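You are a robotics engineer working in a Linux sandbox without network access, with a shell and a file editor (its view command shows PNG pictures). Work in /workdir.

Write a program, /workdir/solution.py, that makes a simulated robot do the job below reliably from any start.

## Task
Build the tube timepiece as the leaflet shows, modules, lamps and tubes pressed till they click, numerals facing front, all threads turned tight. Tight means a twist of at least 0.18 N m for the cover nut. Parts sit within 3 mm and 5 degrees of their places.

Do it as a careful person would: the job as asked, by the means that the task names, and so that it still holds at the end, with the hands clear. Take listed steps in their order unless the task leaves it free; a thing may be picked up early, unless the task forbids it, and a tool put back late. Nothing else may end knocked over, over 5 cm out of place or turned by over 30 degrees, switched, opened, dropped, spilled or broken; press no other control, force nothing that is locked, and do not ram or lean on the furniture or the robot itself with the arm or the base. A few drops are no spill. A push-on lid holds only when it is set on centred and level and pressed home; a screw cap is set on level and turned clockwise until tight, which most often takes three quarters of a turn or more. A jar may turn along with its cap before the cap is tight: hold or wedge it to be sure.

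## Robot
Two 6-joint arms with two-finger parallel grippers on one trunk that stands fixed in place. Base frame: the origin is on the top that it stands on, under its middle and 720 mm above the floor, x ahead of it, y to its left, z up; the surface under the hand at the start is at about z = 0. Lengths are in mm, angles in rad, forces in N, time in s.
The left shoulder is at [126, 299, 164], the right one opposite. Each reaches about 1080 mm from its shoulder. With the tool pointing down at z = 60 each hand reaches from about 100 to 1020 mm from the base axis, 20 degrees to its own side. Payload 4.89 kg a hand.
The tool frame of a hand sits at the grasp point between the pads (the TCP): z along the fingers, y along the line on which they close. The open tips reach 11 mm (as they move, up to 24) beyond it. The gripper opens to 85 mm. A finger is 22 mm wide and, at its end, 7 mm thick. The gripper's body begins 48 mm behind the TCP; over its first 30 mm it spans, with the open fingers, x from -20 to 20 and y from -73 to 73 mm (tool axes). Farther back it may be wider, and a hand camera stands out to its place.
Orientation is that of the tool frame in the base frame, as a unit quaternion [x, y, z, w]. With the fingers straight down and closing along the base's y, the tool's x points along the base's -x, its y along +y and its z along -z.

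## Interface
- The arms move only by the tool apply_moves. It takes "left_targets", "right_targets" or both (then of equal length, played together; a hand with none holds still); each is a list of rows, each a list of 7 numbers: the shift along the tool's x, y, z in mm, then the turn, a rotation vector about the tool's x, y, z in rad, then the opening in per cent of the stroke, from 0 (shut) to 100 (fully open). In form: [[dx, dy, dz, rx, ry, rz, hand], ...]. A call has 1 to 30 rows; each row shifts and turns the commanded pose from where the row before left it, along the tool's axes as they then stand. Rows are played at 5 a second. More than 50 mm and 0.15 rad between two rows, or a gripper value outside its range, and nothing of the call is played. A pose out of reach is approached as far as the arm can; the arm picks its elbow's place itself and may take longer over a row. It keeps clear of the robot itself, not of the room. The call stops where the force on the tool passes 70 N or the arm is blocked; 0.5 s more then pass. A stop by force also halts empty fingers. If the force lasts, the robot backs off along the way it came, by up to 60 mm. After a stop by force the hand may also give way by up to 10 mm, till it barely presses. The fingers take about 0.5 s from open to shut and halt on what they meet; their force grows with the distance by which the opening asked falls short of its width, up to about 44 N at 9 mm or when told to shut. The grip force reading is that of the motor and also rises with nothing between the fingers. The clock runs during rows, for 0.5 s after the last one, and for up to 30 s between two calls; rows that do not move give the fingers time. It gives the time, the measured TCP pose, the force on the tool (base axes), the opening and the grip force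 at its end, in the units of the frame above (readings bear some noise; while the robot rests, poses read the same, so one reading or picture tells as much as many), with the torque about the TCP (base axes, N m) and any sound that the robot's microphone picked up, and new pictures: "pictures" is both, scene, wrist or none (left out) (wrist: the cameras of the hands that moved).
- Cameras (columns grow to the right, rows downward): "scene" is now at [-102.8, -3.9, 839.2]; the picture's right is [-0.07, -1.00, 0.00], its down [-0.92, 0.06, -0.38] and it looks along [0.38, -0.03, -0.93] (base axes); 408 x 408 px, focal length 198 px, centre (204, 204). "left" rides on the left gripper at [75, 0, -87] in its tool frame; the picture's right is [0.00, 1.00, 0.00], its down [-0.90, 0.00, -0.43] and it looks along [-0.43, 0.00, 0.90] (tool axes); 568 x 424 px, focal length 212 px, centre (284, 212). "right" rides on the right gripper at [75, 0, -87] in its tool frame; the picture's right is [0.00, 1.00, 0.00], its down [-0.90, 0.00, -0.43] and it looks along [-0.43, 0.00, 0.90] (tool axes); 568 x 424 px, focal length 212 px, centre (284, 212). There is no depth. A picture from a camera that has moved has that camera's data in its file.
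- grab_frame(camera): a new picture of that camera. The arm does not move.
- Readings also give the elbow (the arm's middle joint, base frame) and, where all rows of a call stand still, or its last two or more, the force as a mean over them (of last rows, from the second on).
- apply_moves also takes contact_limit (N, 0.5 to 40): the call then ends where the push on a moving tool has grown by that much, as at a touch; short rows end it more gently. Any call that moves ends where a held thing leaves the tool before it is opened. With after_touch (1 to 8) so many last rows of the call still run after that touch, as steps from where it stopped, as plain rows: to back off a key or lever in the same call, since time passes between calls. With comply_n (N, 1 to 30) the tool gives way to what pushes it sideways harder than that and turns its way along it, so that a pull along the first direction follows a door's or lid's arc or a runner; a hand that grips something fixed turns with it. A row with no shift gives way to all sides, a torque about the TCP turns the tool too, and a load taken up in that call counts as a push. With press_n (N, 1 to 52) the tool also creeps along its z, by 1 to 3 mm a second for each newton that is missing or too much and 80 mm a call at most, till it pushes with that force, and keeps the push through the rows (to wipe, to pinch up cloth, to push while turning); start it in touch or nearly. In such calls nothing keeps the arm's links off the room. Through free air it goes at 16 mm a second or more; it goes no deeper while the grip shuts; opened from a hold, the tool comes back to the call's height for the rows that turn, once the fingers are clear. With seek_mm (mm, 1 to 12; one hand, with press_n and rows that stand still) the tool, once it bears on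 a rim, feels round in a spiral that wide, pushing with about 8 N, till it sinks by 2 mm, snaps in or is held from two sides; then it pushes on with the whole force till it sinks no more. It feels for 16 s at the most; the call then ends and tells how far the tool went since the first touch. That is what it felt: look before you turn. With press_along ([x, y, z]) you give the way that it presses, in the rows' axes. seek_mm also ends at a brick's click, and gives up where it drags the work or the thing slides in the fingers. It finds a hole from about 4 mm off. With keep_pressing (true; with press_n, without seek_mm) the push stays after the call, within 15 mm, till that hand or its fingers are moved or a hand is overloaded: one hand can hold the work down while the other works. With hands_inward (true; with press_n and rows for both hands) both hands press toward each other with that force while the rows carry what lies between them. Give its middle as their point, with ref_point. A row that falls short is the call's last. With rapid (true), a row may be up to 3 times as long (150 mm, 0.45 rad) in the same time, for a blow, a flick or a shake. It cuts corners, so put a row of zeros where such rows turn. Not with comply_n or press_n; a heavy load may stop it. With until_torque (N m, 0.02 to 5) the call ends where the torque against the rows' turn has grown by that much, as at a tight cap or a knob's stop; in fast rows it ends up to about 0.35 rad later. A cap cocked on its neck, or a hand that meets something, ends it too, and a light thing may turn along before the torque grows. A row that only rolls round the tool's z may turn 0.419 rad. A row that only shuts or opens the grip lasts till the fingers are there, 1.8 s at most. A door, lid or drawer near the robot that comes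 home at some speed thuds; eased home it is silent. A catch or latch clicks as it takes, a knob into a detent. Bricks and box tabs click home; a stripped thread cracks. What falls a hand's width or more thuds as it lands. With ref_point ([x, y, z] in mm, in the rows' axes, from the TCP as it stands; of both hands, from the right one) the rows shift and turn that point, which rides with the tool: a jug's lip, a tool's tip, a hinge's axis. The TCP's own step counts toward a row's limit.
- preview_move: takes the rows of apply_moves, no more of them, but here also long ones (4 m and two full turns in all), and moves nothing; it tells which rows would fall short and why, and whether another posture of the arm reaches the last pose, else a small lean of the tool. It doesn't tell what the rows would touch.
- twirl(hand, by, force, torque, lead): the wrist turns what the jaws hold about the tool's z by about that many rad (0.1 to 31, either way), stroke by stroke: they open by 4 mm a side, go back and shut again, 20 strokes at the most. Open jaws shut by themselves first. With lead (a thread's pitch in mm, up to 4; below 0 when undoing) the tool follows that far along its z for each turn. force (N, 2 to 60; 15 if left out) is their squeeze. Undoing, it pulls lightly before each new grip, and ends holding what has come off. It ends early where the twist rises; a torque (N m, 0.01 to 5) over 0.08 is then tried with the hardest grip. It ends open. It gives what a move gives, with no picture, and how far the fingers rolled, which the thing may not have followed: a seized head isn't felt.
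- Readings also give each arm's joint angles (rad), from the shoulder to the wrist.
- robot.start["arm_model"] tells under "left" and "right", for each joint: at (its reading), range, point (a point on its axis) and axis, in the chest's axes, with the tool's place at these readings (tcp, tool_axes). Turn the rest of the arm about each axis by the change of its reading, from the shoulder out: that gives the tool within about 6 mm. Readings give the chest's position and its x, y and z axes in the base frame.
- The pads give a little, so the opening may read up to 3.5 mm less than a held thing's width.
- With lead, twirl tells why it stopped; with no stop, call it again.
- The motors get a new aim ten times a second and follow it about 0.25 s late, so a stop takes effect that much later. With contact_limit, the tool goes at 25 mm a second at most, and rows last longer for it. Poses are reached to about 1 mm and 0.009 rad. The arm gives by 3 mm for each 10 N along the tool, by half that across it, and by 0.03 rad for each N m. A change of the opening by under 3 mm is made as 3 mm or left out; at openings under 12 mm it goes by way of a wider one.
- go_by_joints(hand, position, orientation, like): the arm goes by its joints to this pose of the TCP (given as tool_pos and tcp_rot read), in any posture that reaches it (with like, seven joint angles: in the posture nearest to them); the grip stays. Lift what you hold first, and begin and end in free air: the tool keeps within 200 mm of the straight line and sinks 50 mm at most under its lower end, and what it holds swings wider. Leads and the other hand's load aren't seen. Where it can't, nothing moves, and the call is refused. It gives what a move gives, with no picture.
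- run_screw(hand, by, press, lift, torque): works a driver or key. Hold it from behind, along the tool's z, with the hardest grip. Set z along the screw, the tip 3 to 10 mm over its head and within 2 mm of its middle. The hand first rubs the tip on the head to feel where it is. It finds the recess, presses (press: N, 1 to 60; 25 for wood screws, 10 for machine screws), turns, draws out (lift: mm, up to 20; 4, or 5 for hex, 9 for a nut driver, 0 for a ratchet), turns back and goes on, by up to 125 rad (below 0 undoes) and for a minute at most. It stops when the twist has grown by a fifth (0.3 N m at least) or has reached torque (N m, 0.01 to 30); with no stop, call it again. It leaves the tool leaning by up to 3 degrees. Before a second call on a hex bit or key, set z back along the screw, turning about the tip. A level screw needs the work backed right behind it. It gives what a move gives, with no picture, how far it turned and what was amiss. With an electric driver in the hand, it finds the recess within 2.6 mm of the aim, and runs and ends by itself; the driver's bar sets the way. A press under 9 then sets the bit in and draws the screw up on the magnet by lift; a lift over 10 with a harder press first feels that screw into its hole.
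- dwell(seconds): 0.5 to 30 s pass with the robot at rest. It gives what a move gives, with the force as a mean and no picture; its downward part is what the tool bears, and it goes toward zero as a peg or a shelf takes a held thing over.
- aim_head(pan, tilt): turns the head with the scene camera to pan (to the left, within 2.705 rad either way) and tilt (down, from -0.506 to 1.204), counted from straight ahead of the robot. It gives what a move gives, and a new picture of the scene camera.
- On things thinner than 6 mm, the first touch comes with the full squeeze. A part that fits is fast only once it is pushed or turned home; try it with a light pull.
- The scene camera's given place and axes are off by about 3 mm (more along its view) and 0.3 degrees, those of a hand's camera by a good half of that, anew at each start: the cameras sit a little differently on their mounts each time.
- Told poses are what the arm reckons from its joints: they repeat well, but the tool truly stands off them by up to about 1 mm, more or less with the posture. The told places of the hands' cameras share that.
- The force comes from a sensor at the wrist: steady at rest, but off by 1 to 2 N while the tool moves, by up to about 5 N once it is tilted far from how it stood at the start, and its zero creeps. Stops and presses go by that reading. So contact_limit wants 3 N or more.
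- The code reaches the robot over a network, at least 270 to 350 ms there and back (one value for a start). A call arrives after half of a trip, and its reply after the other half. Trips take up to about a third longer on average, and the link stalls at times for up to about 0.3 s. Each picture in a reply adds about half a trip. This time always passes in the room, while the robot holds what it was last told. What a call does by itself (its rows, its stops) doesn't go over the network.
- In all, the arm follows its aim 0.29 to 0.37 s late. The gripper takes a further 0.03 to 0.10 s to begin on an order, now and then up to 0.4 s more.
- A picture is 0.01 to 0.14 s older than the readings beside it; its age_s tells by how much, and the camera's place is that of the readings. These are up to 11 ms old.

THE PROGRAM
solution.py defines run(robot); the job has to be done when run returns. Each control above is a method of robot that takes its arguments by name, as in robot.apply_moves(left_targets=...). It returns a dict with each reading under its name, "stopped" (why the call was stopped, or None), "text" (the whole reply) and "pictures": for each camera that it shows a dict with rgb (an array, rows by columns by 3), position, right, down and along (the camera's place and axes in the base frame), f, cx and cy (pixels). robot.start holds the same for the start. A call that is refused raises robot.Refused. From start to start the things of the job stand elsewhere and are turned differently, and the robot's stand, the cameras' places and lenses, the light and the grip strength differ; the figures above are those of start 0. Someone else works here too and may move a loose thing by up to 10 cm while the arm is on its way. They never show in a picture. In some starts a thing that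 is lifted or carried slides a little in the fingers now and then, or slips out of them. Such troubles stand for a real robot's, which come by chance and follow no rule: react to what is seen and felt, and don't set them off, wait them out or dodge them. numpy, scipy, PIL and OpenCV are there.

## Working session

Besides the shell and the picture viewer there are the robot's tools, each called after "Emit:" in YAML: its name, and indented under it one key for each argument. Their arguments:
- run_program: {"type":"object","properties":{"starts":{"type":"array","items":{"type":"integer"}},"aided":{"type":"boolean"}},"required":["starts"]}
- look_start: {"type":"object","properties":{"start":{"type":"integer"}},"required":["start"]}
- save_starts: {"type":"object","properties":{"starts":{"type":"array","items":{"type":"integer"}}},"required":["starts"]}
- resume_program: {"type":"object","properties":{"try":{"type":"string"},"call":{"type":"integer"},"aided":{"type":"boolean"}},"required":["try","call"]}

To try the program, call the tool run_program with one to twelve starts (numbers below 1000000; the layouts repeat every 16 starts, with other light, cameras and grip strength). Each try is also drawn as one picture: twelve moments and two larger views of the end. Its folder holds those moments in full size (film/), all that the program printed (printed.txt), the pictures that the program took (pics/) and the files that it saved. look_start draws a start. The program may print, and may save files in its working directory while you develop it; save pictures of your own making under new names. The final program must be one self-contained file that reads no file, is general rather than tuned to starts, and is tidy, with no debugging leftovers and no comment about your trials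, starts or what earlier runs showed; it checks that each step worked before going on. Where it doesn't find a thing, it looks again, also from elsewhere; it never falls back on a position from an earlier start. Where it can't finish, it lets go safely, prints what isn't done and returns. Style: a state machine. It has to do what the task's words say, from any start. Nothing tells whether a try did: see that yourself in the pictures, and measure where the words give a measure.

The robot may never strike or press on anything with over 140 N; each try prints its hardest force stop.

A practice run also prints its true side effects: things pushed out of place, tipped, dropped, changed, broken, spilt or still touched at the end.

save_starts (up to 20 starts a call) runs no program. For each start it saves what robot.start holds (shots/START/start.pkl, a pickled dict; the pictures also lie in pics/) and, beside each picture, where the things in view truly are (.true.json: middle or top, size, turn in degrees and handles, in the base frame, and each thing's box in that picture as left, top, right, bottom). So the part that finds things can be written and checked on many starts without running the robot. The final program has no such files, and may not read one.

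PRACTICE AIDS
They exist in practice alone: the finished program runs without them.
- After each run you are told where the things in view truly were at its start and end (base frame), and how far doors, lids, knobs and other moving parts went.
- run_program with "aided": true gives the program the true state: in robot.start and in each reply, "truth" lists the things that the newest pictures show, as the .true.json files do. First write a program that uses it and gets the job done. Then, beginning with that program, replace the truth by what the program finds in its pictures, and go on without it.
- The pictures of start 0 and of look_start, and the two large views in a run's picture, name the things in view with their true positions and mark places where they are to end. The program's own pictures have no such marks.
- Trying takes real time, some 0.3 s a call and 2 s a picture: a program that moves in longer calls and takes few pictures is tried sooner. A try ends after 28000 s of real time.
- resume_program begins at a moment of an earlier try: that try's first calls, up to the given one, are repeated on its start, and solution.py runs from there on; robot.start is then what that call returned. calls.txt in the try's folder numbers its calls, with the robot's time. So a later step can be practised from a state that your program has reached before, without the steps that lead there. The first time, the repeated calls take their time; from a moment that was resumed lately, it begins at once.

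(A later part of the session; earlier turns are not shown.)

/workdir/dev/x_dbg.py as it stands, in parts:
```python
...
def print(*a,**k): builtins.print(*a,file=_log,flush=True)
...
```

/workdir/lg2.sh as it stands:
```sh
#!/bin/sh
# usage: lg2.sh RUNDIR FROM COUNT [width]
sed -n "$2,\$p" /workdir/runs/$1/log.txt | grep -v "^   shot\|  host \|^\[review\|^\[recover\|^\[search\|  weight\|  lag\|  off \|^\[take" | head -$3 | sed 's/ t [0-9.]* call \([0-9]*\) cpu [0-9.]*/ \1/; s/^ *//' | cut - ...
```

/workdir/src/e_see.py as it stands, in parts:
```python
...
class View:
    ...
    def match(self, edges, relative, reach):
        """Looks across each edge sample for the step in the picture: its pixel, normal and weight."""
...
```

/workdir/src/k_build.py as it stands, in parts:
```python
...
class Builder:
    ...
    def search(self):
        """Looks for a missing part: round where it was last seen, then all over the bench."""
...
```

```bash
cd /workdir; cat > dev/ms.py <<'E'
import sys,glob,re
for d in sorted(glob.glob('/workdir/runs/%s_start*'%sys.argv[1])):
    L=open(d+'/log.txt').read().split('\n'); cur=None; pl=''
    for i,l in enumerate(L):
        m=re.search(r'DROP (.*) at (.*)',l)
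        if m and re.search(sys.argv[2],m[1]): cur=[d[-2:],'L%d'%(i+1),m[1][:4]]
        elif cur:
            if l.startswith('[locate]'):
                m=re.search(r' t(\d+) m',l); cur.append('t'+m[1] if m else 't?')
            elif re.match(r'\[plan',l):
                m=re.search(r'cost (\d+) lean (\d+/\d+) open (\d+)',l); pl=(l[6] if l[5]=='_' else 'p')+(m[2] if m else '')
            elif l.startswith('[take'): cur.append(pl)
            elif l.startswith('take:'): cur.append('X' if 'met' in l else 'N')
            elif l.startswith('GIVEUP') or (l.startswith('[check') and 'not on its seat' not in L[i+1]):
                print(' '.join(cur)[:int(sys.argv[3]) if len(sys.argv)>3 else 150], 'OK' if l[0]=='[' else 'FAIL'); cur=None
E
python3 dev/ms.py 047 module 120; python3 dev/ms.py 048 module 120
```

```text
55 L49 supp t1 p1/0 OK
55 L95 cont t4 p2/3 OK
55 L140 time t36 t36 t35 t36 t36 t35 t36 t35 t36 FAIL
60 L47 supp t172 t124 t124 t126 t125 t180 t124 t128 t124 t36 FAIL
60 L200 cont t180 t0 t125 t0 t125 t125 t125 t125 t125 t125 t125 t125 t125 t125 t125 t125 t125 t125 t125 t125 t125 t125 t FAIL
60 L883 time t179 d48/47 N t179 d48/46 t108 d6/62 X t108 d62/46 t36 p36/0 OK
64 L45 supp t178 d48/46 t114 d6/68 X t114 d6/68 X t115 r0/0 t114 d6/68 X t113 d6/67 X t113 r0/0 t113 d6/67 X FAIL
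64 L168 cont t157 r0/0 t179 d48/47 t115 d12/63 X t115 r0/0 t116 d12/64 X t116 r0/0 N t116 r0/0 N t116 r0/0 N FAIL
64 L286 time t179 d48/48 t179 d48/46 t85 t109 d12/57 X t109 r0/0 t109 t108 d12/56 X t109 r0/0 t109 t109 d12/57 X t109 r0 FAIL
65 L55 supp t120 d1/55 X t122 d2/57 X t122 r0/0 N t116 r0/0 t113 d6/67 X t115 d12/63 X t116 r0/0 t116 d12/64 X FAIL
65 L181 cont t0 p0/0 OK
65 L230 time t109 r0/0 t108 d12/56 X t110 d7/64 X t108 r0/0 t108 d1/68 X t108 r0/0 N t108 r0/0 N t108 r0/0 N FAIL
66 L45 supp t35 p36/1 OK
66 L90 cont t117 d12/65 X t119 d48/31 t35 p36/1 OK
66 L182 time t179 d36/59 t179 d62/33 t108 d62/46 t35 p36/1 OK
67 L50 supp t114 d12/62 X t112 d6/66 X t113 r0/0 t114 d12/62 X t113 d6/67 X t113 r0/0 t113 d6/67 X t113 d6/67 X FAIL
67 L176 cont t180 d55/40 t180 d48/67 t35 p36/1 OK
67 L252 time t180 d48/47 t109 d0/69 X t108 d20/48 X t109 r0/0 t109 d6/63 X t111 d6/65 X t111 r0/0 t112 d28/44 FAIL
68 L46 supp t113 d12/61 X t112 d12/60 X t112 r0/0 t111 d6/65 X t109 d7/63 X t109 r0/0 t111 d6/65 X t109 d13/57 FAIL
68 L173 cont t0 p0/0 OK
68 L250 time t180 d48/47 t179 d48/48 t179 d55/40 t179 d48/47 t179 d55/40 t180 d48/47 t108 d12/56 X t108 d12/56 X FAIL
69 L46 supp t33 p20/13 OK
69 L90 cont t36 p28/8 OK
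69 L144 time t180 t179 d0/0 X t179 d48/47 t179 d55/41 t109 d6/63 X t108 d6/62 X t108 r0/0 t111 d12/59 X t108 d20/48 X FAIL
70 L45 supp t35 p36/1 OK
70 L94 cont t179 d36/58 t178 d48/46 t178 d36/57 t115 d12/63 X t119 d12/67 X t118 r0/0 t118 d12/66 X t118 d12/66 X FAIL
70 L218 time t179 d55/39 t179 d42/53 t108 d12/56 X t107 d20/47 X t108 r0/0 t107 d12/55 X t107 d12/55 X t108 r0/0 FAIL
71 L49 supp t35 r0/0 t35 p36/1 OK
71 L108 cont t116 d6/70 X t116 d6/70 X t118 r0/0 t115 t115 d12/63 X t115 r0/0 t115 d6/69 X t116 d12/64 X FAIL
71 L244 time t178 d1/1 X t179 d48/47 X t179 r0/0 t179 d48/46 t109 d20/49 t36 p36/0 OK
73 L48 supp t0 p6/6 OK
73 L108 cont t117 d12/65 X t116 d12/64 X t116 r0/0 t116 d28/48 t35 p36/1 X t34 p36/2 OK
73 L221 time t0 p0/0 t180 d42/53 t180 d48/47 t179 d48/48 t180 d55/40 FAIL
74 L48 supp t32 d12/44 t0 p0/0 OK
74 L108 cont t178 d28/65 t180 d48/67 t36 p36/0 OK
74 L187 time t0 p0/0 OK
75 L54 supp t0 p0/0 OK
75 L122 cont t179 d36/60 t180 d55/40 t116 d12/64 X t115 d12/63 X t115 r0/0 t116 d36/40 t1 p1/0 OK
75 L245 time t180 d42/53 t109 d6/63 X t110 d28/42 t36 p36/0 OK
```

```bash
cd /workdir; ./lg2.sh 048_start72 14 48 150; echo; ./lg2.sh 048_start70 345 40 150
```

```text
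right lens [ 0.39 -0.88 -3.92] [ 0.05  0.37 -0.24] 0.9998 0.84 [141.84  33.61] 101.85
supply module [ 354. -477.    8.] 0.62(z0 t0 y-71) 0.66(z7 t0 y-74) 0.52(z2 t38 y-78) 0.53(z2 t38 y-74) 0.30(z16 t125 y-74) 0.42(z16 t125 y94)
controller module [ 353. -354.    8.] 0.25(z16 t125 y41) 0.42(z16 t125 y-137)
controller module [ 344. -360.    8.] 0.00(z-0 t0 y-90) 0.00(z7 t0 y-90) 0.00(z16 t180 y0) 0.00(z16 t125 y-90) 0.00(z16 t125 y90) 0.00(z2 t38 y-75)
timekeeper module [ 321. -224.    8.] 0.79(z2 t38 y-135) 0.60(z0 t0 y-134) 0.50(z7 t0 y-136) 0.39(z17 t180 y180) 0.36(z17 t125 y61) 0.37(z17 t125 y-11
nut [ 270. -323.   10.] 0.58(z13 t90 y-117) 0.77(z0 t0 y0) 0.59(z15 t180 y0)
nut [ 148. -371.   10.] 0.86(z0 t0 y0) 0.68(z13 t90 y134) 0.66(z15 t180 y0)
lamp [304. 227.  35.] 0.68(z7 t0 y0) 0.21(z20 t90 y105) 0.00(z6 t90 y105)
lamp [297. 241.  35.] 0.67(z7 t0 y0) 0.00(z6 t90 y165)
lamp [347. 235.  35.] 0.71(z7 t0 y0) 0.00(z6 t90 y150) 0.39(z20 t90 y145)
spacer [ 140. -303.    6.] 0.91(z-0 t0 y0) 0.87(z7 t90 y171)
spacer [ 183. -455.    6.] 0.84(z7 t90 y-1) 0.89(z-0 t0 y0)
[survey] 61 plinth [142.  34.   0.] y102 t0 m0.54; tube hol [311. 301.   0.] y-85 t0 m0.71; tube [278. 374.   7.] y-85 t0 m0.00; tube [330. 378.   7.]
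supply module [ 354. -482.    8.] 0.00(z19 t180 y0) 0.00(z-0 t0 y-75) 0.55(z7 t0 y-77) 0.37(z16 t125 y105) 0.37(z16 t125 y-75) 0.31(z33 t180 y0)
level 0.55 free 0.88 lean 11
controller module [ 348. -356.    8.] 0.55(z0 t0 y-85) 0.72(z7 t0 y-86) 0.34(z2 t38 y-85) 0.35(z2 t38 y73) 0.46(z16 t180 y0)
[locate] 69 supply module [ 354.91 -481.29    3.27] y-69 t11 m0.88
[plan] 69 
[plan_detour] 69 
[plan_rough] 69 right seat None cost 55 lean 0/0 open 51
bring: DROP supply module at [ 343. -369.   80.]
UNCHARTED supply module [([409.0, -373.0, 12.0], 178)]
the controller module is no longer where it was
controller module [ 338. -363.    8.] 0.00(z0 t0 y-90) 0.72(z7 t0 y-87) 0.62(z2 t38 y-89) 0.57(z2 t38 y-88)
search: no supply module is to be seen
Traceback (most recent call last):
File "solution.py", line 2395, in run
_builder[0].run()
~~~~~~~~~~~~~~~^^
File "solution.py", line 1732, in run
state = self.attempt(state, self.recover)
File "solution.py", line 2418, in attempt
r=_attempt(self,state,otherwise)
File "solution.py", line 1740, in attempt
return state()
File "solution.py", line 2364, in g
try: return f(self)
~^^^^^^
File "solution.py", line 2255, in recover
arm.settle(on_grid(arm.aim))
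~~~~~~~~~~^^^^^^^^^^^^^^^^^^
File "solution.py", line 513, in settle
hand=self.hand, position=tool[:3, 3].tolist(), like=np.insert(q, 2, 0).tolist(),
~~~~~~~~~^^^^^^^^^
raise IndexError(f"index {obj} is out of bounds for axis {axis} "
f"with size {N}")
IndexError: index 2 is out of bounds for axis 0 with size 1

bring: DROP spacer at [225. 112. 105.]
UNCHARTED spacer [([241.0, 78.0, 6.0], 0)]
spacer [240.  78.   6.] 0.88(z-0 t0 y0) 0.79(z7 t90 y26)
spacer [240.  77.   6.] 0.84(z-0 t0 y0) 0.69(z7 t90 y71)
[locate] 646 spacer [240.93  77.53  -0.  ] y0 t0 m0.84
[plan] 646 left seat 3 cost 2 lean 0/0 open 26
[plan_detour] 646 left seat 3 cost 2 lean 0/0 open 26
[plan_rough] 646 left seat None cost 25 lean 0/0 open 31
take: the fingers did not close on the spacer
spacer [238.  77.   6.] 0.88(z-0 t0 y0) 0.77(z7 t90 y-7)
[locate] 670 spacer [236.94  77.69  -0.  ] y0 t0 m0.88
[plan] 670 left seat None cost 25 lean 0/0 open 31
[plan_detour] 670 left seat None cost 25 lean 0/0 open 31
[plan_rough] 670 left seat None cost 25 lean 0/0 open 31
take: the fingers did not close on the spacer
spacer [233.  77.   6.] 0.85(z-0 t0 y0) 0.72(z7 t90 y64)
[locate] 694 spacer [232.84  77.41  -0.  ] y0 t0 m0.85
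[plan] 694 left seat None cost 25 lean 0/0 open 31
[plan_rough] 694 left seat None cost 45 lean 0/0 open 31
take: the fingers did not close on the spacer
UNCHARTED spacer [([225.0, 80.0, 6.0], 0)]
spacer [226.  79.   6.] 0.73(z7 t90 y146) 0.85(z-0 t0 y0)
[locate] 717 spacer [225.36  79.44  -0.  ] y0 t0 m0.85
[plan] 717 left seat None cost 45 lean 0/0 open 31
[plan_rough] 717 left seat None cost 45 lean 0/0 open 31
take: the fingers did not close on the spacer
spacer [221.  80.   6.] 0.79(z7 t90 y115) 0.85(z-0 t0 y0)
[locate] 740 spacer [221.17  79.74  -0.  ] y0 t0 m0.85
[plan] 740 left seat None cost 45 lean 0/0 open 31
[plan_rough] 740 left seat None cost 65 lean 0/0 open 31
take: the fingers did not close on the spacer
UNCHARTED spacer [([215.0, 80.0, 6.0], 0)]
spacer [216.  80.   6.] 0.73(z7 t90 y162) 0.83(z-0 t0 y0)
[locate] 764 spacer [214.73  80.5   -0.  ] y0 t0 m0.83
[plan] 764 left seat None cost 65 lean 0/0 open 31
[plan_rough] 764 left seat None cost 65 lean 0/0 open 31
take: the fingers did not close on the spacer
spacer [210.  81.   6.] 0.83(z-0 t0 y0) 0.70(z7 t90 y163)
[locate] 787 spacer [209.98  80.6   -0.  ] y0 t0 m0.83
[plan] 787 left seat None cost 65 lean 0/0 open 31
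```

```bash
cd /workdir; ./lg2.sh 048_start67 519 9 150; echo; ./lg2.sh 048_start68 458 12 150; echo;  ./lg2.sh 048_start70 591 30 150; echo; ./lg2.sh 048_start71 536 14 150; echo;  ./lg2.sh 048_start74 598 10 150
```

```text
bring: DROP cover at [232. 131. 116.]
UNCHARTED cover [([292.0, 133.0, 2.0], 0)]
[locate] 905 cover [291.03 132.59   0.  ] y106 t0 m0.82
[plan] 905 right seat 5 cost 4 lean 0/0 open 51
[plan_detour] 905 right seat 5 cost 4 lean 0/0 open 51
[plan_rough] 905 right seat 5 cost 4 lean 0/0 open 51
plan_rough: no way to take the cover
[locate] 919 cover [291.17 132.43   0.  ] y106 t0 m0.82
[plan] 919 right seat 5 cost 4 lean 0/0 open 51

bring: DROP cover at [277.  21. 103.]
UNCHARTED cover [([289.0, 23.0, 32.0], 8)]
[locate] 805 cover [288.81  23.17  28.6 ] y157 t8 m0.85
balk right refused [294. 542. 101.] [1.22 1.13 0.73 2.5  1.68 0.14] [12. 24.]
no free way for the right arm; trying another place to look from
! REFUSED preview_move 865 the rows must be a list of 1 to 30 entries
[locate] 870 cover [314.68 576.57  48.9 ] y-4 t11 m0.53
[locate] 886 cover [302.15 604.18  13.81] y0 t6 m0.46
[plan] 886 right seat 5 cost 4 lean 6/0 open 51
[plan_detour] 886 right seat 5 cost 4 lean 6/0 open 51
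[plan_rough] 886 right seat 5 cost 4 lean 6/0 open 51
plan_rough: no way to take the cover

bring: DROP cover at [273.  51.  95.]
UNCHARTED cover [([274.0, 45.0, 2.0], 180)]
the timekeeper module is no longer where it was
timekeeper module [206. -75.   8.] 0.81(z17 t180 y0) 0.51(z0 t0 y158) 0.60(z7 t0 y-115) 0.44(z2 t38 y165) 0.00(z17 t125 y180) 0.48(z2 t38 y-152)
[locate] 1102 cover [274.31  45.14   0.  ] y87 t0 m0.73
[plan] 1102 right seat 5 cost 37 lean 0/0 open 51
hover 0.7434439766021379 [-0.19  0.3   0.  ] 0.009769729122590816
TRUE clock cover off(tool) [-0.9 -0.1 -0.2] dyaw 180 tilt 179/0
load 0.73 0.91 [-0.82  0.1   0.72] [ 0.   0.  -0.1] gap 38.1
TRUE clock cover off(tool) [-0.1 -0.2 -0.6] dyaw 180 tilt 179/0
load 0.71 0.91 [-0.06 -0.02  0.11] [ 0. -0.  0.] gap 38.1
miss 0.63 [123.02  49.59  -0.19] -85.63
peck 0 touch -1.4 height -1.4 [-0.2  0.1  0.2] [] [ 0.43 -0.32]
press 6 height -2.1 [-0.1 -1.   5.2] []
check 0.33 z -2.3
check 0.40 z -4.9
[check] 1134 
check: the cover is not on its seat
[locate] 1148 cover [103.79  48.42  39.4 ] y-86 t0 m0.73
UNCHARTED cover [([104.0, 48.0, 36.0], 177)]
[locate] 1197 cover [209.75  79.09   4.29] y-140 t156 m0.68
[locate] 1209 cover [ 302.51 -242.28    2.18] y106 t109 m0.64
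[locate] 1225 cover [228.1  106.02   2.85] y111 t108 m0.65
[plan_rough] 1225 left seat None cost 322 lean 0/0 open 42
take: the fingers did not close on the cover
[locate] 1248 cover [228.1  106.02   2.85] y111 t108 m0.65
[plan_rough] 1248 left seat None cost 322 lean 0/0 open 42
take: the fingers did not close on the cover
[locate] 1271 cover [228.1  106.02   2.85] y111 t108 m0.65
[plan_rough] 1271 left seat None cost 327 lean 0/0 open 47

bring: DROP cover at [213.  38. 112.]
UNCHARTED cover [([234.0, 54.0, 38.0], 21)]
lamp [326. 245.  35.] 0.92(z7 t0 y0) 0.00(z6 t90 y150) 0.60(z20 t90 y159)
[locate] 946 cover [ 409.18 -323.65   13.02] y126 t106 m0.63
[plan] 946 right seat 5 cost 4 lean 106/0 open 51
[plan_detour] 946 right seat 5 cost 4 lean 106/0 open 51
[plan_rough] 946 left seat None cost 326 lean 0/0 open 46
take: the fingers did not close on the cover
[locate] 969 cover [ 409.18 -323.65   13.02] y126 t106 m0.63
[plan_rough] 969 left seat None cost 345 lean 0/0 open 58
take: the fingers did not close on the cover
[locate] 992 cover [ 409.18 -323.65   13.02] y126 t106 m0.63
[plan_rough] 992 left seat None cost 346 lean 0/0 open 46
take: the fingers did not close on the cover

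bring: DROP cover at [191. 231. 114.]
UNCHARTED cover [([218.0, 242.0, 43.0], 12)]
search: no cover is to be seen
search: no cover is to be seen
search: no cover is to be seen
GIVEUP cover
UNCHARTED nut [([-42.0, 100.0, 8.0], 0)]
nut [-41.  99.  10.] 0.80(z0 t0 y0) 0.53(z13 t90 y138) 0.54(z15 t180 y0)
[locate] 1055 nut [ 36.11 104.88   0.  ] y0 t0 m0.85
nut [-41. 100.  10.] 0.84(z0 t0 y0) 0.56(z13 t90 y119) 0.50(z15 t180 y0)
```

```bash
cd /workdir; cat src/g_find.py; cat src/i_chart.py
```

```text
# ---------------------------------------------------------------- finding things in pictures

def find_mat(views):
    """The bench, from where the blue mat lies in pictures of the scene camera, or None."""
    step = 4
    xs, ys = np.arange(60, 620, step), np.arange(-SHOULDER[1] - 20 - MAT_LENGTH, 1300, step)
    points, evidence = lattice(xs, ys, [0]), 0
    for view in views:
        seen = view.look_up(view.clear, points) > 0.99
        blueness = view.look_up(view.tones[..., 1] - view.tones[..., 0], points)
        bare = np.median(blueness[seen & (points[:, 0] < 200) & (np.abs(points[:, 1]) < 500)])
        evidence = evidence + seen * (2 * within(blueness - bare, (0.12, 0.42), 0.06) - 1)
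    evidence = np.clip(evidence, -1, 1).reshape(len(xs), len(ys)).astype(np.float32)
    mat = np.ones((MAT_DEPTH // step, MAT_LENGTH // step), np.float32)
    _, best, _, (column, row) = cv2.minMaxLoc(cv2.matchTemplate(evidence, mat, cv2.TM_CCORR))
    return Bench(float(xs[row] + MAT_DEPTH), float(ys[column] + MAT_LENGTH)) if best > 0.1 * mat.size else None


def visible_edges(view, kind, frame, others=()):
    edges = kind.edges(carry(inverse(frame), view.eye))
    return edges[view.shows(carry(frame, edges[:, :3]), [*kind.at(frame), *others])]


def fit(views, kind, frame, spreads, others=(), reaches=(3.0, 2.0, 1.25), pivot=None):
    """Refines a thing's pose from its edges, and tells what share of them was found in place.

    Spreads are along and about the pivot's axes; the pivot is upright in the thing's middle unless given.
    """
    pivot = pose(carry(frame, kind.middle)) if pivot is None else pivot
    local = inverse(pivot) @ frame
    sights = [(view, visible_edges(view, kind, frame, others),
               lambda params, base=inverse(view.frame) @ pivot: base @ nudge(params) @ local) for view in views]
    if sum(len(edges) for _, edges, _ in sights) < 12:
        return frame, 0.0
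    params, share, _ = register([sight for sight in sights if len(sight[1])], spreads, reaches)
    return pivot @ nudge(params) @ local, share


class Search:
    """Looks for things by their colours in one view, leaving aside what the known things explain."""

    def __init__(self, view, bench, known):
        self.view, self.bench, self.known = view, bench, known
        solids, self.explained = solids_of(known), np.zeros(view.clear.shape, np.float32)
        for colour in {solid.colour for solid in solids} - {'any', 'metal'}:
            near = view.covered([solid for solid in solids if solid.colour == colour], 3)
            self.explained = np.maximum(self.explained, near * (view.paint(colour) > 0.1))
        self.layers = {}

    def layer(self, colour, corner, size):
        """A window of the evidence for a colour: 1 for it, 0 against it, a half where the picture does not tell."""
        if colour not in self.layers:
            layer = np.where(self.view.clear, self.view.paint(colour) * (1 - self.explained / 2), 0.5)
            self.layers[colour] = layer.astype(np.float32)
        move = np.float32([[1, 0, -corner[0]], [0, 1, -corner[1]]])
        return cv2.warpAffine(self.layers[colour], move, tuple(size), flags=cv2.INTER_NEAREST, borderValue=0.5)

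    def sketch(self, kind, frame, margin):
        """The thing drawn into a window of the picture: the window's corner and a mask for each colour."""
        relative, side = inverse(self.view.frame) @ frame, np.sign(carry(inverse(frame), self.view.eye)[2])
        pixels = np.clip(self.view.pixels(carry(relative, kind.corners)), -60, np.add(self.view.clear.shape[::-1], 60))
        corner = pixels.min(0).astype(int) - margin
        labels = np.zeros((pixels.max(0).astype(int) + margin + 1 - corner)[::-1], np.uint8)
        colours = list(dict.fromkeys(solid.colour for solid in kind.solids))
        for solid in sorted(kind.solids, key=lambda solid: side * solid.frame[2, 3]):
            fill(labels, self.view.pixels(carry(relative, solid.corners())) - corner, 1 + colours.index(solid.colour))
            for x, radius in solid.bores:
                fill(labels, self.view.pixels(carry(relative, DRUM[:16] * (radius, radius, 2) + (x, 0, 2))) - corner, 0)
        return corner, {colour: labels == 1 + index for index, colour in enumerate(colours)}

    def compare(self, kind, frame, reach):
        """Shifts a pose by up to reach mm to where its colours agree best. Returns the agreement and the pose."""
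        middle = carry(frame, kind.middle)
        scale = self.view.scale(middle)
        reach, total = int(reach * scale) + 1, 0
        corner, masks = self.sketch(kind, frame, 0)
        for colour in masks.keys() - {'any'}:
            layer = self.layer(colour, corner - reach, np.add(masks[colour].shape[::-1], 2 * reach))
            gain = 2 * layer - 1 if colour == kind.key else layer - max(layer.mean(), 0.3)
            total = total + cv2.matchTemplate(gain, masks[colour].astype(np.float32), cv2.TM_CCORR)
        _, best, _, shift = cv2.minMaxLoc(total)
        moved = self.view.ground(self.view.project(middle) + shift - reach, middle[2])
        return best / scale ** 2, shifted(frame, moved - middle)

    def overlap(self, kind, frame):
        """How fully the key colour fills its place and keeps to it, from 0 to 1."""
        rim = int(5 * self.view.scale(carry(frame, kind.middle))) + 2
        corner, masks = self.sketch(kind, frame, rim)
        key = masks[kind.key]
        layer = self.layer(kind.key, corner, key.shape[::-1])
        outside = ndimage.distance_transform_edt(~np.any(list(masks.values()), axis=0))
        told = layer != 0.5
        spill = layer[told & (outside > 1.5) & (outside <= rim)].sum()
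        return layer[told & key].sum() / (max((told & key).sum(), 0.6 * key.sum()) + spill + 1e-6)

    def spots(self, kind):
        """Pixels in the middle of patches of the key colour that are about as large as they should be."""
        evidence = self.view.paint(kind.key) * (1 - self.explained)
        labels, count = ndimage.label(cv2.dilate(evidence, np.ones((5, 5), np.uint8)) > 0.5)
        indices = np.arange(1, count + 1)
        for area, (row, column) in zip(ndimage.sum(evidence, labels, indices),
                                       ndimage.center_of_mass(evidence, labels, indices)):
            point = self.view.ground((column, row), 12)
            if self.bench.holds(point) and 10 < area / self.view.scale(point) ** 2 < 6 * kind.radius ** 2:
                yield np.array([column, row])

    def guesses(self, kind, pixel):
        """For each way in which a thing could rest with its key colour at this pixel, the pose that suits best."""
        grounds = [(None, 0.0, kind.tips)] + [(None, SUNK, (0,))] * (kind in (*MODULES, LAMP))
        grounds += [(thing, thing.frame[2, 3] + top, kind.tips) for thing in self.known
                    for top in TOPS.get(thing.kind, ())]
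        for thing, height, tips in grounds:
            for tip in tips:
                lying = shifted(kind.lying(tip), height * Z)
                place = self.view.ground(pixel, carry(lying, kind.keynote)[2])
                if thing and np.any(np.abs(carry(inverse(thing.frame), place)[:2]) > thing.kind.corners.max(0)[:2]):
                    continue
                frames = [turn(Z, yaw) @ lying for yaw in range(0, 1 if kind.period == 0 and tip % 180 == 0 else 360, 15)]
                yield max((self.compare(kind, shifted(frame, place - carry(frame, kind.keynote)), kind.radius / 3)
                           for frame in frames), key=lambda result: result[0])


def find_slab(searches, kind, bench, level=0.0):
    """The likeliest place of a large, flat thing in several views, with its overlap for a merit."""
    step, top = 3, next(solid for solid in kind.solids if solid.colour == kind.key)
    height = top.frame[2, 3] + top.half[2] + level
    xs, ys = np.arange(-60, bench.far + 30, step), np.arange(bench.left - MAT_LENGTH - 150, bench.left + 140, step)
    points, sums, counts = lattice(xs, ys, [height]), 0, 0.1
    for search in searches:
        weight = search.view.look_up(search.view.clear, points) * bench.holds(points, 10)
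        sums = sums + weight * (search.view.look_up(search.view.paint(kind.key) * (1 - search.explained), points) - 0.3)
        counts = counts + weight
    evidence, best = (sums / counts).reshape(len(xs), len(ys)).astype(np.float32), []
    span = np.arange(-50, 51) * step
    for yaw in range(0, 180, 3):
        beyond = (np.abs(carry(turn(Z, -yaw), lattice(span, span, [0]))) - top.half)[:, :2].max(1)
        kernel = np.select([beyond < 0, beyond < 12], [1, -1]).reshape(len(span), -1).astype(np.float32)
        _, value, _, (column, row) = cv2.minMaxLoc(cv2.filter2D(evidence, -1, kernel, borderType=cv2.BORDER_CONSTANT))
        best.append((value, xs[row], ys[column], yaw))
    _, x, y, yaw = max(best)
    frames = [upright(x, y, level, yaw + flip) for flip in range(0, kind.period, 180)]
    frame = max(frames, key=lambda frame: sum(search.compare(kind, frame, 4)[0] for search in searches))
    return Thing(kind, frame, max(search.overlap(kind, frame) for search in searches))


LEVEL, SURE, TALLEST = (3, 3, 0.7, 0, 0, 1), 0.45, 75.0


def home_in(views, kind, frame, spreads, others=(), pivot=None):
    """Fits a pose near to where it is, and from further off if that finds clearly more of the edges."""
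    near = fit(views, kind, frame, spreads, others, pivot=pivot)
    rough, _ = fit(views, kind, frame, spreads, others, (8, 6, 4), pivot)
    far = fit(views, kind, rough, spreads, others, pivot=pivot)
    return far if far[1] > near[1] + 0.04 else near


def find_again(view, bench, kind, frame, others=()):
    """A large thing's pose in a wide view, near the given pose or wherever its colours show, and its share of edges."""
    rough = find_slab([Search(view, bench, [])], kind, bench).frame
    near, far = (home_in([view], kind, start, LEVEL, others) for start in (frame, rough))
    return far if far[1] > max(near[1] + 0.1, 0.45) else near


def find_held(view, kind, frame, pivot, turning):
    """A part's pose in the fingers, and its share of edges. It counts as slid only if it fits clearly better so.

    A turn about its own axis is looked for only on request, as it shows well only against a distant ground.
    """
    def attempt(slide, doubt):
        spreads = (0.8, 0.5, 0.2, 0.1, 0.3, (2 if turning else 0.4) * (kind.period > 0))
        found, share = fit([view], kind, pivot @ slide @ inverse(pivot) @ frame, spreads, pivot=pivot)
        return share - doubt if share > 0.4 or not doubt else 0, found, share

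    slides = [pose(x * X) for x in (2.5, -2.5, 5, -5, 9, -9, 26, -26)[:8 if kind is COVER else 4]]
    attempts = [attempt(pose(), 0), *[attempt(slide, 0.12) for slide in (*slides, turn(Y, 6), turn(Y, -6))]]
    if turning and kind in MODULES:
        attempts += [attempt(turn(frame[:3, 2] @ pivot[:3, :3], yaw), 0.06) for yaw in (5, -5, 10, -10, 16, -16)]
    return max(attempts, key=lambda result: result[0])[1:]


def sight_of(view, thing, solids):
    """How much a view has to say about a thing: little if it is far off, nothing if it is hidden."""
    points = carry(thing.frame, thing.kind.middle + (thing.kind.corners - thing.kind.middle) / 2)
    seen = view.shows(points[points[:, 2] >= np.median(points[:, 2])], solids).mean()
    return min(view.scale(thing.middle), 1.3) ** 2 * max(2 * seen - 1, 0)


def judge(searches, kind, frame, solids, free=False):
    """Refines a rough pose in the views that show it best, and gives it a merit by its colours and edges."""
    weights = np.array([sight_of(search.view, Thing(kind, frame), solids) for search in searches])
    chosen = [index for index in np.argsort(-weights)[:3] if weights[index] > 0.2 * weights.max()]
    if not chosen:
        return Thing(kind, frame)
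    standing = kind.period == 0 and abs(frame[2, 2]) > 0.99
    spreads = (3, 3, 4 * free, 8 * free, 8 * free, 0 if standing else 8)
    frame, share = home_in([searches[index].view for index in chosen], kind, frame, spreads, solids)
    overlap = np.average([searches[index].overlap(kind, frame) for index in chosen], weights=weights[chosen])
    return Thing(kind, frame, np.average([overlap, share], weights=(1, 4 if kind.glass else 1)))


def find_parts(views, bench, known, kind, near=None, within_mm=np.inf):
    """The parts of a kind that the views show besides the known things, the surest first."""
    searches, solids, found, tried = [Search(view, bench, known) for view in views], solids_of(known), [], []
    spots = [(search, pixel, search.view.ground(pixel, kind.keynote[2])) for search in searches
             for pixel in search.spots(kind)]
    for search, pixel, place in sorted(spots, key=lambda spot: -spot[0].view.scale(spot[2])):
        if near is not None and np.linalg.norm((place - near)[:2]) > within_mm:
            continue
        if any(np.linalg.norm(search.view.project(thing.middle) - pixel) < kind.radius * search.view.scale(place)
               for thing in found) or sum(np.linalg.norm(place - other) < 12 for other in tried) > 1:
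            continue
        tried.append(place)
        guesses = sorted(search.guesses(kind, pixel), key=lambda guess: -guess[0])
        things = [judge(searches, kind, frame, solids) for value, frame in guesses[:6] if value > 0.4 * guesses[0][0]]
        best = max(things, key=lambda thing: thing.merit + 0.06 * (lean_of(thing.frame) < 1), default=None)
        if DEBUG and things: print('     ',kind.name,place.round(),' '.join('%.2f(z%.0f t%.0f y%.0f)'%(t.merit,t.frame[2,3],lean_of(t.frame),yaw_of(t.frame)) for t in things))
        if best and best.merit > SURE and all(np.linalg.norm(best.middle - thing.middle) > 10 for thing in found):
            found.append(best)
    return sorted(found, key=lambda thing: -thing.merit)


def read_mark(view, frame, solids):
    """A tube's pose turned so that its white mark is at its front, or None if the view does not show the mark."""
    angles = np.arange(0, 360, 3)
    out = np.column_stack([np.sin(np.radians(angles)), -np.cos(np.radians(angles)), 0 * angles])
    ring = carry(frame, 9.6 * out + 11 * Z)
    rays = view.eye - ring
    facing = (out @ frame[:3, :3].T * rays).sum(1) / np.linalg.norm(rays, axis=1)
    seen = (facing > 0.15) & (facing > 0.4 * facing.max()) & view.shows(ring, solids)
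    light = np.mean([view.look_up(view.tones[..., 2], ring + rise * frame[:3, 2]) for rise in (-0.7, 0.7)], axis=0)
    light = ndimage.uniform_filter1d(light, 5, mode='wrap')
    peak = np.where(seen, light - np.maximum(np.roll(light, 8), np.roll(light, -8)), 0)
    if DEBUG: print('      mark %.2f at %d'%(peak.max(),yaw_of(frame)+angles[peak.argmax()]))
    return frame @ turn(Z, angles[peak.argmax()]) if peak.max() > 0.22 else None
DEBUG=True


class Chart:
    """What is known of the bench and of the things on it."""

    def __init__(self, bench):
        self.bench, self.things, self.floor = bench, [], TALLEST
        self.load = self.held = None

    def all_of(self, kind):
        return [thing for thing in self.things if thing.kind is kind]

    def loose(self, *kinds):
        return [thing for thing in self.apart_from() if thing.kind in kinds and not thing.seated]

    def apart_from(self, *things):
        return [thing for thing in self.things if thing not in things and thing is not self.load]

    @property
    def plinth(self):
        return self.all_of(PLINTH)[0]

    @property
    def load_points(self):
        """Points that fill the part in hand, in the tool's frame; None if the hand is empty."""
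        return carry(self.held, self.load.kind.points) if self.load else None

    def searches(self, views, *without):
        return [Search(view, self.bench, self.apart_from(*without)) for view in views]

    def judge(self, views, thing, free=False):
        return judge(self.searches(views, thing), thing.kind, thing.frame, solids_of(self.apart_from(thing)), free)

    def measure(self, host, view, afresh=False):
        """Brings the plinth or the holder, with all that sits on it, to where a view shows it, if it shows well.

        Afresh it is looked for all over the view.
        """
        solids = solids_of([thing for thing in self.things if thing is not host], glass=True)
        frame = upright(*host.frame[:2, 3], 0, yaw_of(host.frame))
        frame, share = (find_again(view, self.bench, host.kind, frame, solids) if afresh
                        else home_in([view], host.kind, frame, LEVEL, solids))
        print('      host %.2f'%share,(frame-host.frame)[:3,3],'%.1f'%wrap(yaw_of(frame)-yaw_of(host.frame)),'afresh'*afresh)
        if share > SURE:
            change, host.touched = frame @ inverse(host.frame), False
            for thing in self.things:
                if thing is host or thing.seated and host.kind is PLINTH:
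                    thing.frame = change @ thing.frame

    def free_slots(self, kind, *without):
        """The places in the holder in which no part of this kind is known to stand."""
        slots = [holder.frame @ pose(slot) for holder in self.all_of(TUBE_HOLDER) for slot in SLOTS[kind]]
        parts = [thing for thing in self.apart_from(*without) if thing.kind is kind]
        return [slot for slot in slots if all(distance(slot, part.frame) > 20 for part in parts)]

    def best_of(self, views, kind, frames, free=False):
        """The thing that comes of the rough pose that fits best, each also tried further along its length."""
        searches, solids = self.searches(views), solids_of(self.apart_from())
        best = max((judge(searches, kind, frame, solids, free) for frame in frames), key=lambda thing: thing.merit)
        others = [judge(searches, kind, best.frame @ pose(x * X), solids, free) for x in (-26, -13, -5, 5, 13, 26)]
        return max(best, *others, key=lambda thing: thing.merit)

    def find_cover(self, views):
        """The cover: level on its rest or on the bench, or else aslant on whatever it has fallen on."""
        searches = self.searches(views)
        frames = [find_slab(searches, COVER, self.bench, level).frame for level in (REST_TOP, 0)]
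        cover = self.best_of(views, COVER, frames)
        if 0.15 < cover.merit < 0.62:
            frames += [find_slab(searches, COVER, self.bench, level).frame for level in (24, 40)]
            frames = [frame @ turn(Y, pitch) @ turn(X, roll) for frame in frames
                      for pitch, roll in ((0, 0), (9, 0), (-9, 0), (0, 25), (0, -25))]
            cover = max(cover, self.best_of(views, COVER, frames, free=True), key=lambda thing: thing.merit)
        return [cover] if cover.merit > SURE else []

    def find_tube_holder(self, views):
        """The holder and its tubes. Each place counts as filled until a closer look shows otherwise."""
        rough = find_slab(self.searches(views), TUBE_HOLDER, self.bench).frame
        full = self.best_of(views, FULL_HOLDER, [rough, spun(rough, 180)])
        tubes = [Thing(TUBE, full.frame @ pose(slot)) for slot in SLOTS[TUBE]]
        return [replace(full, kind=TUBE_HOLDER), *tubes] if full.merit > SURE else []

    def find_module_holder(self, views):
        """The holder, from the modules that stand in it, or else from its own colour."""
        holders = [self.judge(views, Thing(MODULE_HOLDER, thing.frame @ inverse(pose(SLOTS[thing.kind][0]))))
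                   for thing in self.loose(*MODULES) if abs(thing.frame[2, 3] - SUNK) < 1 and lean_of(thing.frame) < 5]
        if holders:
            return [max(holders, key=lambda holder: holder.merit)]
        holder = self.best_of(views, MODULE_HOLDER, [find_slab(self.searches(views), MODULE_HOLDER, self.bench).frame])
        return [holder] if holder.merit > 0.55 else []

    def find(self, views, kind, near=None, within_mm=np.inf):
        """Things of a kind that the views show and that are not on the chart.

        Tubes are looked for outside of their holder only near a given place.
        """
        if kind is COVER:
            return self.find_cover(views)
        if kind is TUBE:
            tubes = [self.judge(views, Thing(TUBE, slot)) for slot in self.free_slots(TUBE)]
            tubes = [tube for tube in tubes if tube.merit > SURE]
            if tubes or near is None:
                return tubes
        return find_parts(views, self.bench, self.apart_from(), kind, near, within_mm)

    def revise(self, views):
        """Forgets the loose parts that the views show to be gone, and notes the missing things that they show."""
        for thing in self.loose(*KIT):
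            if max(sight_of(view, thing, solids_of(self.apart_from(thing))) for view in views) > 0.5:
                if self.judge(views, thing).merit < 0.28:
                    print(f'the {thing.kind.name} is no longer where it was')
                    self.things.remove(thing)
        if not self.all_of(TUBE_HOLDER):
            self.things += self.find_tube_holder(views)
        for kind in (COVER, TUBE, *MODULES, NUT, LAMP, SPACER):
            missing = KIT[kind] - len(self.all_of(kind))
            for thing in self.find(views, kind)[:missing] if missing else ():
                self.note(thing)

    def note(self, thing):
        """Puts a part on the chart, and with the cover its rest."""
        self.things.append(thing)
        if thing.kind is COVER and abs(thing.frame[2, 3] - REST_TOP) < 1 and not self.all_of(COVER_REST):
            self.things.append(Thing(COVER_REST, shifted(thing.frame, -REST_TOP * Z)))
```

```bash
cd /workdir; grep -l -i "left the\|leaves\|slipped" runs/0[0-4]*/log.txt 2>/dev/null | wc -l; for d in runs/0[234]*; do [ -f $d/log.txt ] && grep -q DROP $d/log.txt && continue; [ -f $d/log.txt ] && awk -v d=$d '/^\[locate\]/{loc=$0} /held thing|left the tool|slipped|no longer in|does not show in the fingers/{print substr(d,6), NR, substr($0,1,110), "|", substr(loc,index(loc,"cpu")+9,22)}' $d/log.txt; done | head -30; ls runs | wc -l
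```

```text
13
036_start16 357 align: the lamp does not show in the fingers | amp [355.43 272.62   7
036_start16 365 align: the lamp does not show in the fingers | amp [355.43 272.62   7
036_start16 373 align: the lamp does not show in the fingers | amp [355.43 272.62   7
036_start16 381 align: the lamp does not show in the fingers | amp [355.43 272.62   7
036_start16 389 align: the lamp does not show in the fingers | amp [355.43 272.62   7
036_start16 397 align: the lamp does not show in the fingers | amp [355.43 272.62   7
036_start16 405 align: the lamp does not show in the fingers | amp [355.43 272.62   7
036_start16 413 align: the lamp does not show in the fingers | amp [355.43 272.62   7
040_start22 66       ! apply_moves 97 stopped in row 10 (right hand): the held thing left the tool; the commanded pose is now | ontroller module [ 356
040_start22 67 bring: the right arm stopped short: stopped in row 10 (right hand): the held thing left the tool; the commande | ontroller module [ 356
040_start23 528 bring: the tube does not show in the fingers | ube [392.5  376.78   7
040_start23 533 bring: the tube does not show in the fingers | ube [392.5  376.78   7
040_start25 170       ! apply_moves 226 stopped in row 16 (left hand): the held thing left the tool; the commanded pose is now | over [401.6  19.4  12.
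040_start25 171 bring: the left arm stopped short: stopped in row 16 (left hand): the held thing left the tool; the commanded  | over [401.6  19.4  12.
040_start29 152       ! apply_moves 206 stopped in row 6 (right hand): the held thing left the tool; the commanded pose is now | pacer [ 367.8  -449.15
040_start29 153 bring: the right arm stopped short: stopped in row 6 (right hand): the held thing left the tool; the commanded | pacer [ 367.8  -449.15
045_start26 429 bring: the tube does not show in the fingers | ube [157.03 746.75   7
045_start26 530 bring: the tube does not show in the fingers | ube [225.3 769.8   7. 
045_start26 535 bring: the tube does not show in the fingers | ube [225.3 769.8   7. 
045_start26 567 bring: the tube does not show in the fingers | ube [246.35 815.01   7
045_start26 572 bring: the tube does not show in the fingers | ube [246.35 815.01   7
045_start28 186 bring: the nut does not show in the fingers | ut [ 220.29 -393.01   
045_start28 191 bring: the nut does not show in the fingers | ut [ 220.29 -393.01   
045_start28 196 bring: the nut does not show in the fingers | ut [ 220.29 -393.01   
045_start28 201 bring: the nut does not show in the fingers | ut [ 220.29 -393.01   
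045_start28 206 bring: the nut does not show in the fingers | ut [ 220.29 -393.01   
045_start28 211 bring: the nut does not show in the fingers | ut [ 220.29 -393.01   
045_start28 216 bring: the nut does not show in the fingers | ut [ 220.29 -393.01   
045_start28 221 bring: the nut does not show in the fingers | ut [ 220.29 -393.01   
045_start28 226 bring: the nut does not show in the fingers | ut [ 220.29 -393.01   
127
```

```bash
cd /workdir; for d in runs/0*; do [ -f $d/log.txt ] || continue; grep -q DROP $d/log.txt && continue; awk -v d=$d '/^\[locate\]/{loc=$0} /^\[/{st=$1} /! (apply|go_by).*held thing/{print substr(d,6), NR, st, substr($0,9,40), "|", substr(loc,index(loc,"cpu")+8,22)}' $d/log.txt; done | head -30; echo; for d in runs/04[78]*; do awk -v d=$d '/^\[locate\]/{loc=$0} /^\[/{st=$1} /DROP/{dr=NR} /! (apply|go_by).*held thing/{print substr(d,6), NR, st, substr($0,9,40), "|", substr(loc,index(loc,"cpu")+8,22)}' $d/log.txt; done | head; ls -d runs/0[34]* | sed 's/_.*//' | uniq -c | tr '\n' ' '
```

```text
040_start22 66 [take] apply_moves 97 stopped in row 10 (right  | controller module [ 35
040_start25 170 [take] apply_moves 226 stopped in row 16 (left  | cover [401.6  19.4  12
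040_start29 152 [take] apply_moves 206 stopped in row 6 (right  | spacer [ 367.8  -449.1
046_start45 194 [plan] apply_moves 281 stopped in row 3 (right  | cover [367.58  42.41  
046_start45 209 [plan] apply_moves 310 stopped in row 2 (right  | cover [368.02  43.28  
046_start47 265 [take] apply_moves 416 stopped in row 6 (left h | nut [ 231.15 -495.97  

047_start49 157 [take] apply_moves 279 stopped in row 9 (right  | cover [405.14 -29.94  
047_start50 744 [plan] apply_moves 987 stopped in row 1 (right  | cover [ 160.91 -150.26
047_start60 903 [plan_detour] apply_moves 1222 stopped in row 2 (right | timekeeper module [ 26
047_start60 1118 [plan] apply_moves 1575 stopped in row 2 (right | cover [233.24  56.85  
047_start62 164 [plan] apply_moves 274 stopped in row 3 (right  | cover [374.53  68.69  
048_start67 501 [plan] apply_moves 853 stopped in row 2 (right  | cover [384.33  93.23  
048_start68 695 [plan_rough] apply_moves 1202 stopped in row 1 (left  | nut [335.85 -40.37  12
048_start70 454 [take] apply_moves 822 stopped in row 3 (left h | spacer [205.57  80.09 
048_start71 455 [take] apply_moves 752 stopped in row 8 (right  | spacer [ 380.62 -368.1
      1 runs/030       1 runs/031       1 runs/032       4 runs/033       8 runs/034       2 runs/035       2 runs/036       4 runs/037       2 runs/038       2 runs/039      12 runs/040       1 runs/041       1 runs/042       1 runs/043       1 runs/044      10 runs/045       8 runs/046      12 runs/047      12 runs/048 
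```

```bash
cd /workdir; ./lg2.sh 046_start45 190 26 170; echo; ./lg2.sh 047_start62 161 10 170; echo; ./lg2.sh 048_start67 498 12 170; echo;  ./lg2.sh 047_start49 153 10 170;
```

```text
[locate] 271 cover [367.58  42.41  12.  ] y92 t0 m0.76
[plan] 271 right seat 5 cost 4 lean 0/0 open 51
hover 0.7273432851673599 [-0.31  0.5   0.  ] 0.048867093707760205
! apply_moves 281 stopped in row 3 (right hand): the held thing left the tool; the commanded pose is now the measured one []
take: the cover does not come free
[locate] 299 cover [368.02  43.28  12.  ] y92 t0 m0.73
[plan] 299 right seat 5 cost 4 lean 0/0 open 51
hover 0.8217475307176444 [-0.22 -0.83  0.  ] 0.04448728433656239
! apply_moves 310 stopped in row 2 (right hand): the held thing left the tool; the commanded pose is now the measured one []
take: the right arm stopped short: stopped in row 2 (right hand): the held thing left the tool; the commanded pose is now the measured one
[locate] 329 cover [369.44  41.59  12.  ] y79 t0 m0.78
[plan] 329 right seat 5 cost 24 lean 0/0 open 51
hover 0.8312661158307348 [-0.02  0.33  0.  ] 0.03141441562610683
TRUE clock cover off(tool) [-0.2  0.1  0.3] dyaw -180 tilt 1/1
load 0.77 0.81 [0.25 0.24 0.71] [-0.   0.1  0.1] gap 38.0
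TRUE clock cover off(tool) [ 0.1 -0.1 -0.8] dyaw -180 tilt 1/1
load 0.76 0.82 [0.04 0.   0.16] [-0.  -0.1 -0. ] gap 38.0
miss 0.33 [214.54 108.06  -0.09] 75.76
peck 0 touch -0.3 height -0.3 [0.  0.8 0.7] [] [0.4  0.08]
press 6 height -0.5 [-0.7 -1.2  7.5] []
check 0.74 z -0.3
[check] 357 
nut [ 191. -372.   10.] 0.82(z0 t0 y0) 0.57(z13 t90 y144) 0.57(z15 t180 y0)
[locate] 371 nut [ 190.39 -372.41    0.  ] y0 t0 m0.82
[plan] 371 left seat 7 cost 61 lean 0/0 open 39
hover 0.7969516338708094 [ 0.19 -0.06  0.  ] 0.0

[plan] 264 right seat 5 cost 4 lean 0/0 open 51
hover 0.7041335101546219 [ 0.22 -0.05  0.  ] 0.0707623962565924
! apply_moves 274 stopped in row 3 (right hand): the held thing left the tool; the commanded pose is now the measured one []
take: the cover does not come free
UNCHARTED cover [([361.0, 68.0, 14.0], 0)]
[locate] 292 cover [361.64  67.68  12.  ] y96 t0 m0.65
[plan] 292 right seat 5 cost 4 lean 0/0 open 51
hover 0.7451364172718057 [-0.22 -0.52  0.  ] 0.07614354803357125
TRUE clock cover off(tool) [-0.5  0.2 -0. ] dyaw -180 tilt 1/1
load 0.74 0.82 [-0.51  0.01  1.05] [-0.   0.  -0.1] gap 38.0

hover 0.735316216340411 [-0.34  0.54  0.  ] 0.1287373501813123
! apply_moves 853 stopped in row 2 (right hand): the held thing left the tool; the commanded pose is now the measured one []
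take: the right arm stopped short: stopped in row 2 (right hand): the held thing left the tool; the commanded pose is now the measured one
UNCHARTED cover [([387.0, 93.0, 14.0], 0)]
[locate] 872 cover [386.37  93.    12.  ] y80 t0 m0.71
[plan] 872 right seat 5 cost 4 lean 0/0 open 51
hover 0.8547852665307363 [ 0.13 -0.44  0.  ] 0.05431073672877348
bring: DROP cover at [232. 131. 116.]
UNCHARTED cover [([292.0, 133.0, 2.0], 0)]
[locate] 905 cover [291.03 132.59   0.  ] y106 t0 m0.82
[plan] 905 right seat 5 cost 4 lean 0/0 open 51
[plan_detour] 905 right seat 5 cost 4 lean 0/0 open 51

hover 0.7477082327961959 [-0.33  0.21  0.  ] 0.18629462043656048
! apply_moves 279 stopped in row 9 (right hand): the held thing left the tool; the commanded pose is now the measured one []
bring: DROP cover at [299.   2. 113.]
UNCHARTED cover [([365.0, -26.0, 9.0], 3)]
lamp [392. 212.  35.] 0.28(z6 t90 y-88) 0.76(z7 t0 y0)
[locate] 299 cover [365.34 -25.91   6.23] y128 t4 m0.82
[plan] 299 right seat 5 cost 38 lean 6/9 open 46
hover 0.8566026971157714 [ 0.04 -0.04  0.  ] 0.009465559675491921
TRUE clock cover off(tool) [ 0.5  0.1 -0.5] dyaw 180 tilt 1/0
load 0.74 0.86 [0.15 0.17 0.13] [-0.  -0.2 -0.1] gap 38.0
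```

```bash
cd /workdir; cat dev/r.py | head -20; python3 dev/r.py 047_start62 271 275 200; echo; python3 dev/r.py 046_start45 279 282 200; echo; python3 dev/r.py 046_start45 307 311 200; echo;  python3 dev/r.py 048_start67 850 854 200
```

```text
import pickle,sys,numpy as np
f=open('/workdir/runs/'+sys.argv[1]+'/raw.pkl','rb'); a,b=int(sys.argv[2]),int(sys.argv[3])
while True:
    try: c,n,k,r=pickle.load(f)
    except EOFError: break
    if a<=c<=b:
        h=[x for x in('left','right') if x+'_targets' in k or k.get('hand')==x][0]
        rows=k.get(h+'_targets',[])
        print(c,n,len(rows),np.round(rows[0],1) if rows else '',{x:y for x,y in k.items() if x in('contact_limit','press_n')},r.get(h+'_tool_pos'),r.get(h+'_ft_force'),r.get(h+'_finger_gap'),'|',r['text'].split('time_s')[0][:int(sys.argv[4]) if len(sys.argv)>4 else 150].replace('\n',' '))
271 go_by_joints 0  {} [374.7, 69.1, 56.9] [0.2, -0.4, -0.4] 51.3 | 
272 apply_moves 6 [ 0.  0.  4. -0.  0. -0. 60.] {'contact_limit': 6} [374.9, 69.1, 33.0] [0.1, -0.3, 0.0] 51.3 | 
273 apply_moves 1 [ 0.  0.  0. -0.  0. -0.  0.] {} [374.9, 69.2, 33.0] [0.0, 0.0, -0.1] 38.0 | 
274 apply_moves 3 [ 0.  0. -3. -0.  0. -0.  0.] {'contact_limit': 12} [374.8, 69.2, 41.9] [0.0, -0.9, -1.1] 0.0 | 
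275 apply_moves 6 [-0.   0.   1.5 -0.   0.  -0.   0. ] {'contact_limit': 12} [374.9, 69.2, 39.6] [0.2, -0.5, 0.1] 0.0 | 

279 apply_moves 6 [ 0.  0.  4.  0.  0.  0. 60.] {'contact_limit': 6} [367.1, 42.8, 32.5] [-0.6, 0.1, -0.3] 51.3 | 
280 apply_moves 1 [0. 0. 0. 0. 0. 0. 0.] {} [367.1, 42.8, 32.7] [-0.2, 0.1, -0.4] 38.0 | 
281 apply_moves 3 [ 0.  0. -3.  0.  0.  0.  0.] {'contact_limit': 12} [367.2, 43.0, 41.9] [0.0, 0.0, -0.6] 0.0 | 
282 apply_moves 6 [-0.  -0.   1.5 -0.  -0.   0.   0. ] {'contact_limit': 12} [366.9, 42.6, 39.6] [0.3, 0.4, 0.2] 0.0 | 

307 apply_moves 6 [ 0.  0.  4.  0.  0.  0. 60.] {'contact_limit': 6} [367.8, 42.1, 32.7] [-0.2, 0.0, -0.1] 51.3 | 
308 apply_moves 1 [0. 0. 0. 0. 0. 0. 0.] {} [367.9, 42.1, 32.9] [-0.2, 0.3, 0.0] 38.0 | 
309 apply_moves 3 [ 0.  0. -3.  0.  0.  0.  0.] {'contact_limit': 12} [367.5, 41.6, 41.5] [0.0, 0.1, -1.1] 38.0 | 
310 apply_moves 2 [  0.   0. -23.   0.   0.   0.   0.] {} [367.7, 41.6, 88.3] [-0.1, 0.2, -0.7] 0.0 | 
311 apply_moves 1 [ 0.  0. -0.  0.  0.  0. 60.] {} [367.7, 41.6, 88.1] [0.1, 0.2, -0.6] 51.3 | 

850 apply_moves 6 [ 0.  0.  4. -0.  0.  0. 60.] {'contact_limit': 6} [384.0, 94.0, 33.0] [0.0, 0.4, 1.2] 51.6 | 
851 apply_moves 1 [0. 0. 0. 0. 0. 0. 0.] {} [384.2, 94.2, 33.3] [0.1, -0.1, 3.0] 37.9 | 
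852 apply_moves 3 [ 0.  0. -3.  0.  0.  0.  0.] {'contact_limit': 12} [384.0, 93.8, 41.8] [0.3, -0.3, 0.4] 37.9 | 
853 apply_moves 2 [  0.   0. -23.   0.   0.   0.   0.] {} [384.1, 94.1, 88.1] [0.4, 0.2, 0.7] 0.0 | 
854 apply_moves 1 [ 0.  0.  0.  0.  0.  0. 60.] {} [384.1, 94.1, 87.9] [0.4, 0.4, 0.7] 51.1 | 
```

```bash
cd /workdir; python3 - <<'E'
import glob,re,numpy as np
for d in sorted(glob.glob('runs/04[0-8]_*')):
    try: L=open(d+'/log.txt').read().split('\n')
    except: continue
    prev=None; out=[]
    for i,l in enumerate(L):
        if l.startswith('[take'): prev=None
        m=re.search(r'TRUE (.*) off\(tool\) \[(.*?)\] dyaw (\S+) tilt (\S+)',l)
        if m:
            v=np.array(m[2].split(),float)
            if prev is None and 1.9<np.abs(v).max()<30: out.append('%s %s %s'%(m[1].split()[-1][:5]+m[1][0],v,m[4]))
            prev=v
    if out: print(d[5:],'; '.join(out)[:230])
E
```

```text
040_start19 spacec [-2.   0.5  1.2] 2/1
040_start23 lampd [-0.7  0.4 -2. ] 0/1
040_start27 moduls [-2.2  0.2 -1.6] 1/1; coverc [-0.9 -0.1  2.9] 1/1
040_start30 moduls [-3.3 -0.6 -1.6] 1/1
045_start20 lampd [-0.4 -0.  -2. ] 0/1
045_start28 moduls [-3.4 -0.  -0.9] 1/1
045_start29 coverc [-26.7  -0.5   0. ] 1/1
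046_start33 nutc [-0.2 -0.2 -4.4] 0/0
046_start34 tubed [ 1.2  0.2 -4.2] 0/0
046_start40 moduls [-2.9  0.6 -1.6] 2/1
047_start59 coverc [ 0.2  0.3 -6.3] 4/1; lampd [-0.7  0.3 -2.1] 1/1
047_start62 spacec [ 1.  -0.1 -3. ] 1/1
048_start66 nutc [ 1.8 -1.4 -3. ] 37/0
048_start68 modulc [-0.1 -1.7  2. ] 1/1
048_start70 spacec [ 0.4 -0.5 -2.5] 1/1; nutc [ 1.3 -0.4 -2. ] 11/0
048_start71 spacec [-0.5 -0.5 -2.5] 180/0
048_start73 modult [ 0.6 -4.6 -0.3] 180/0
```

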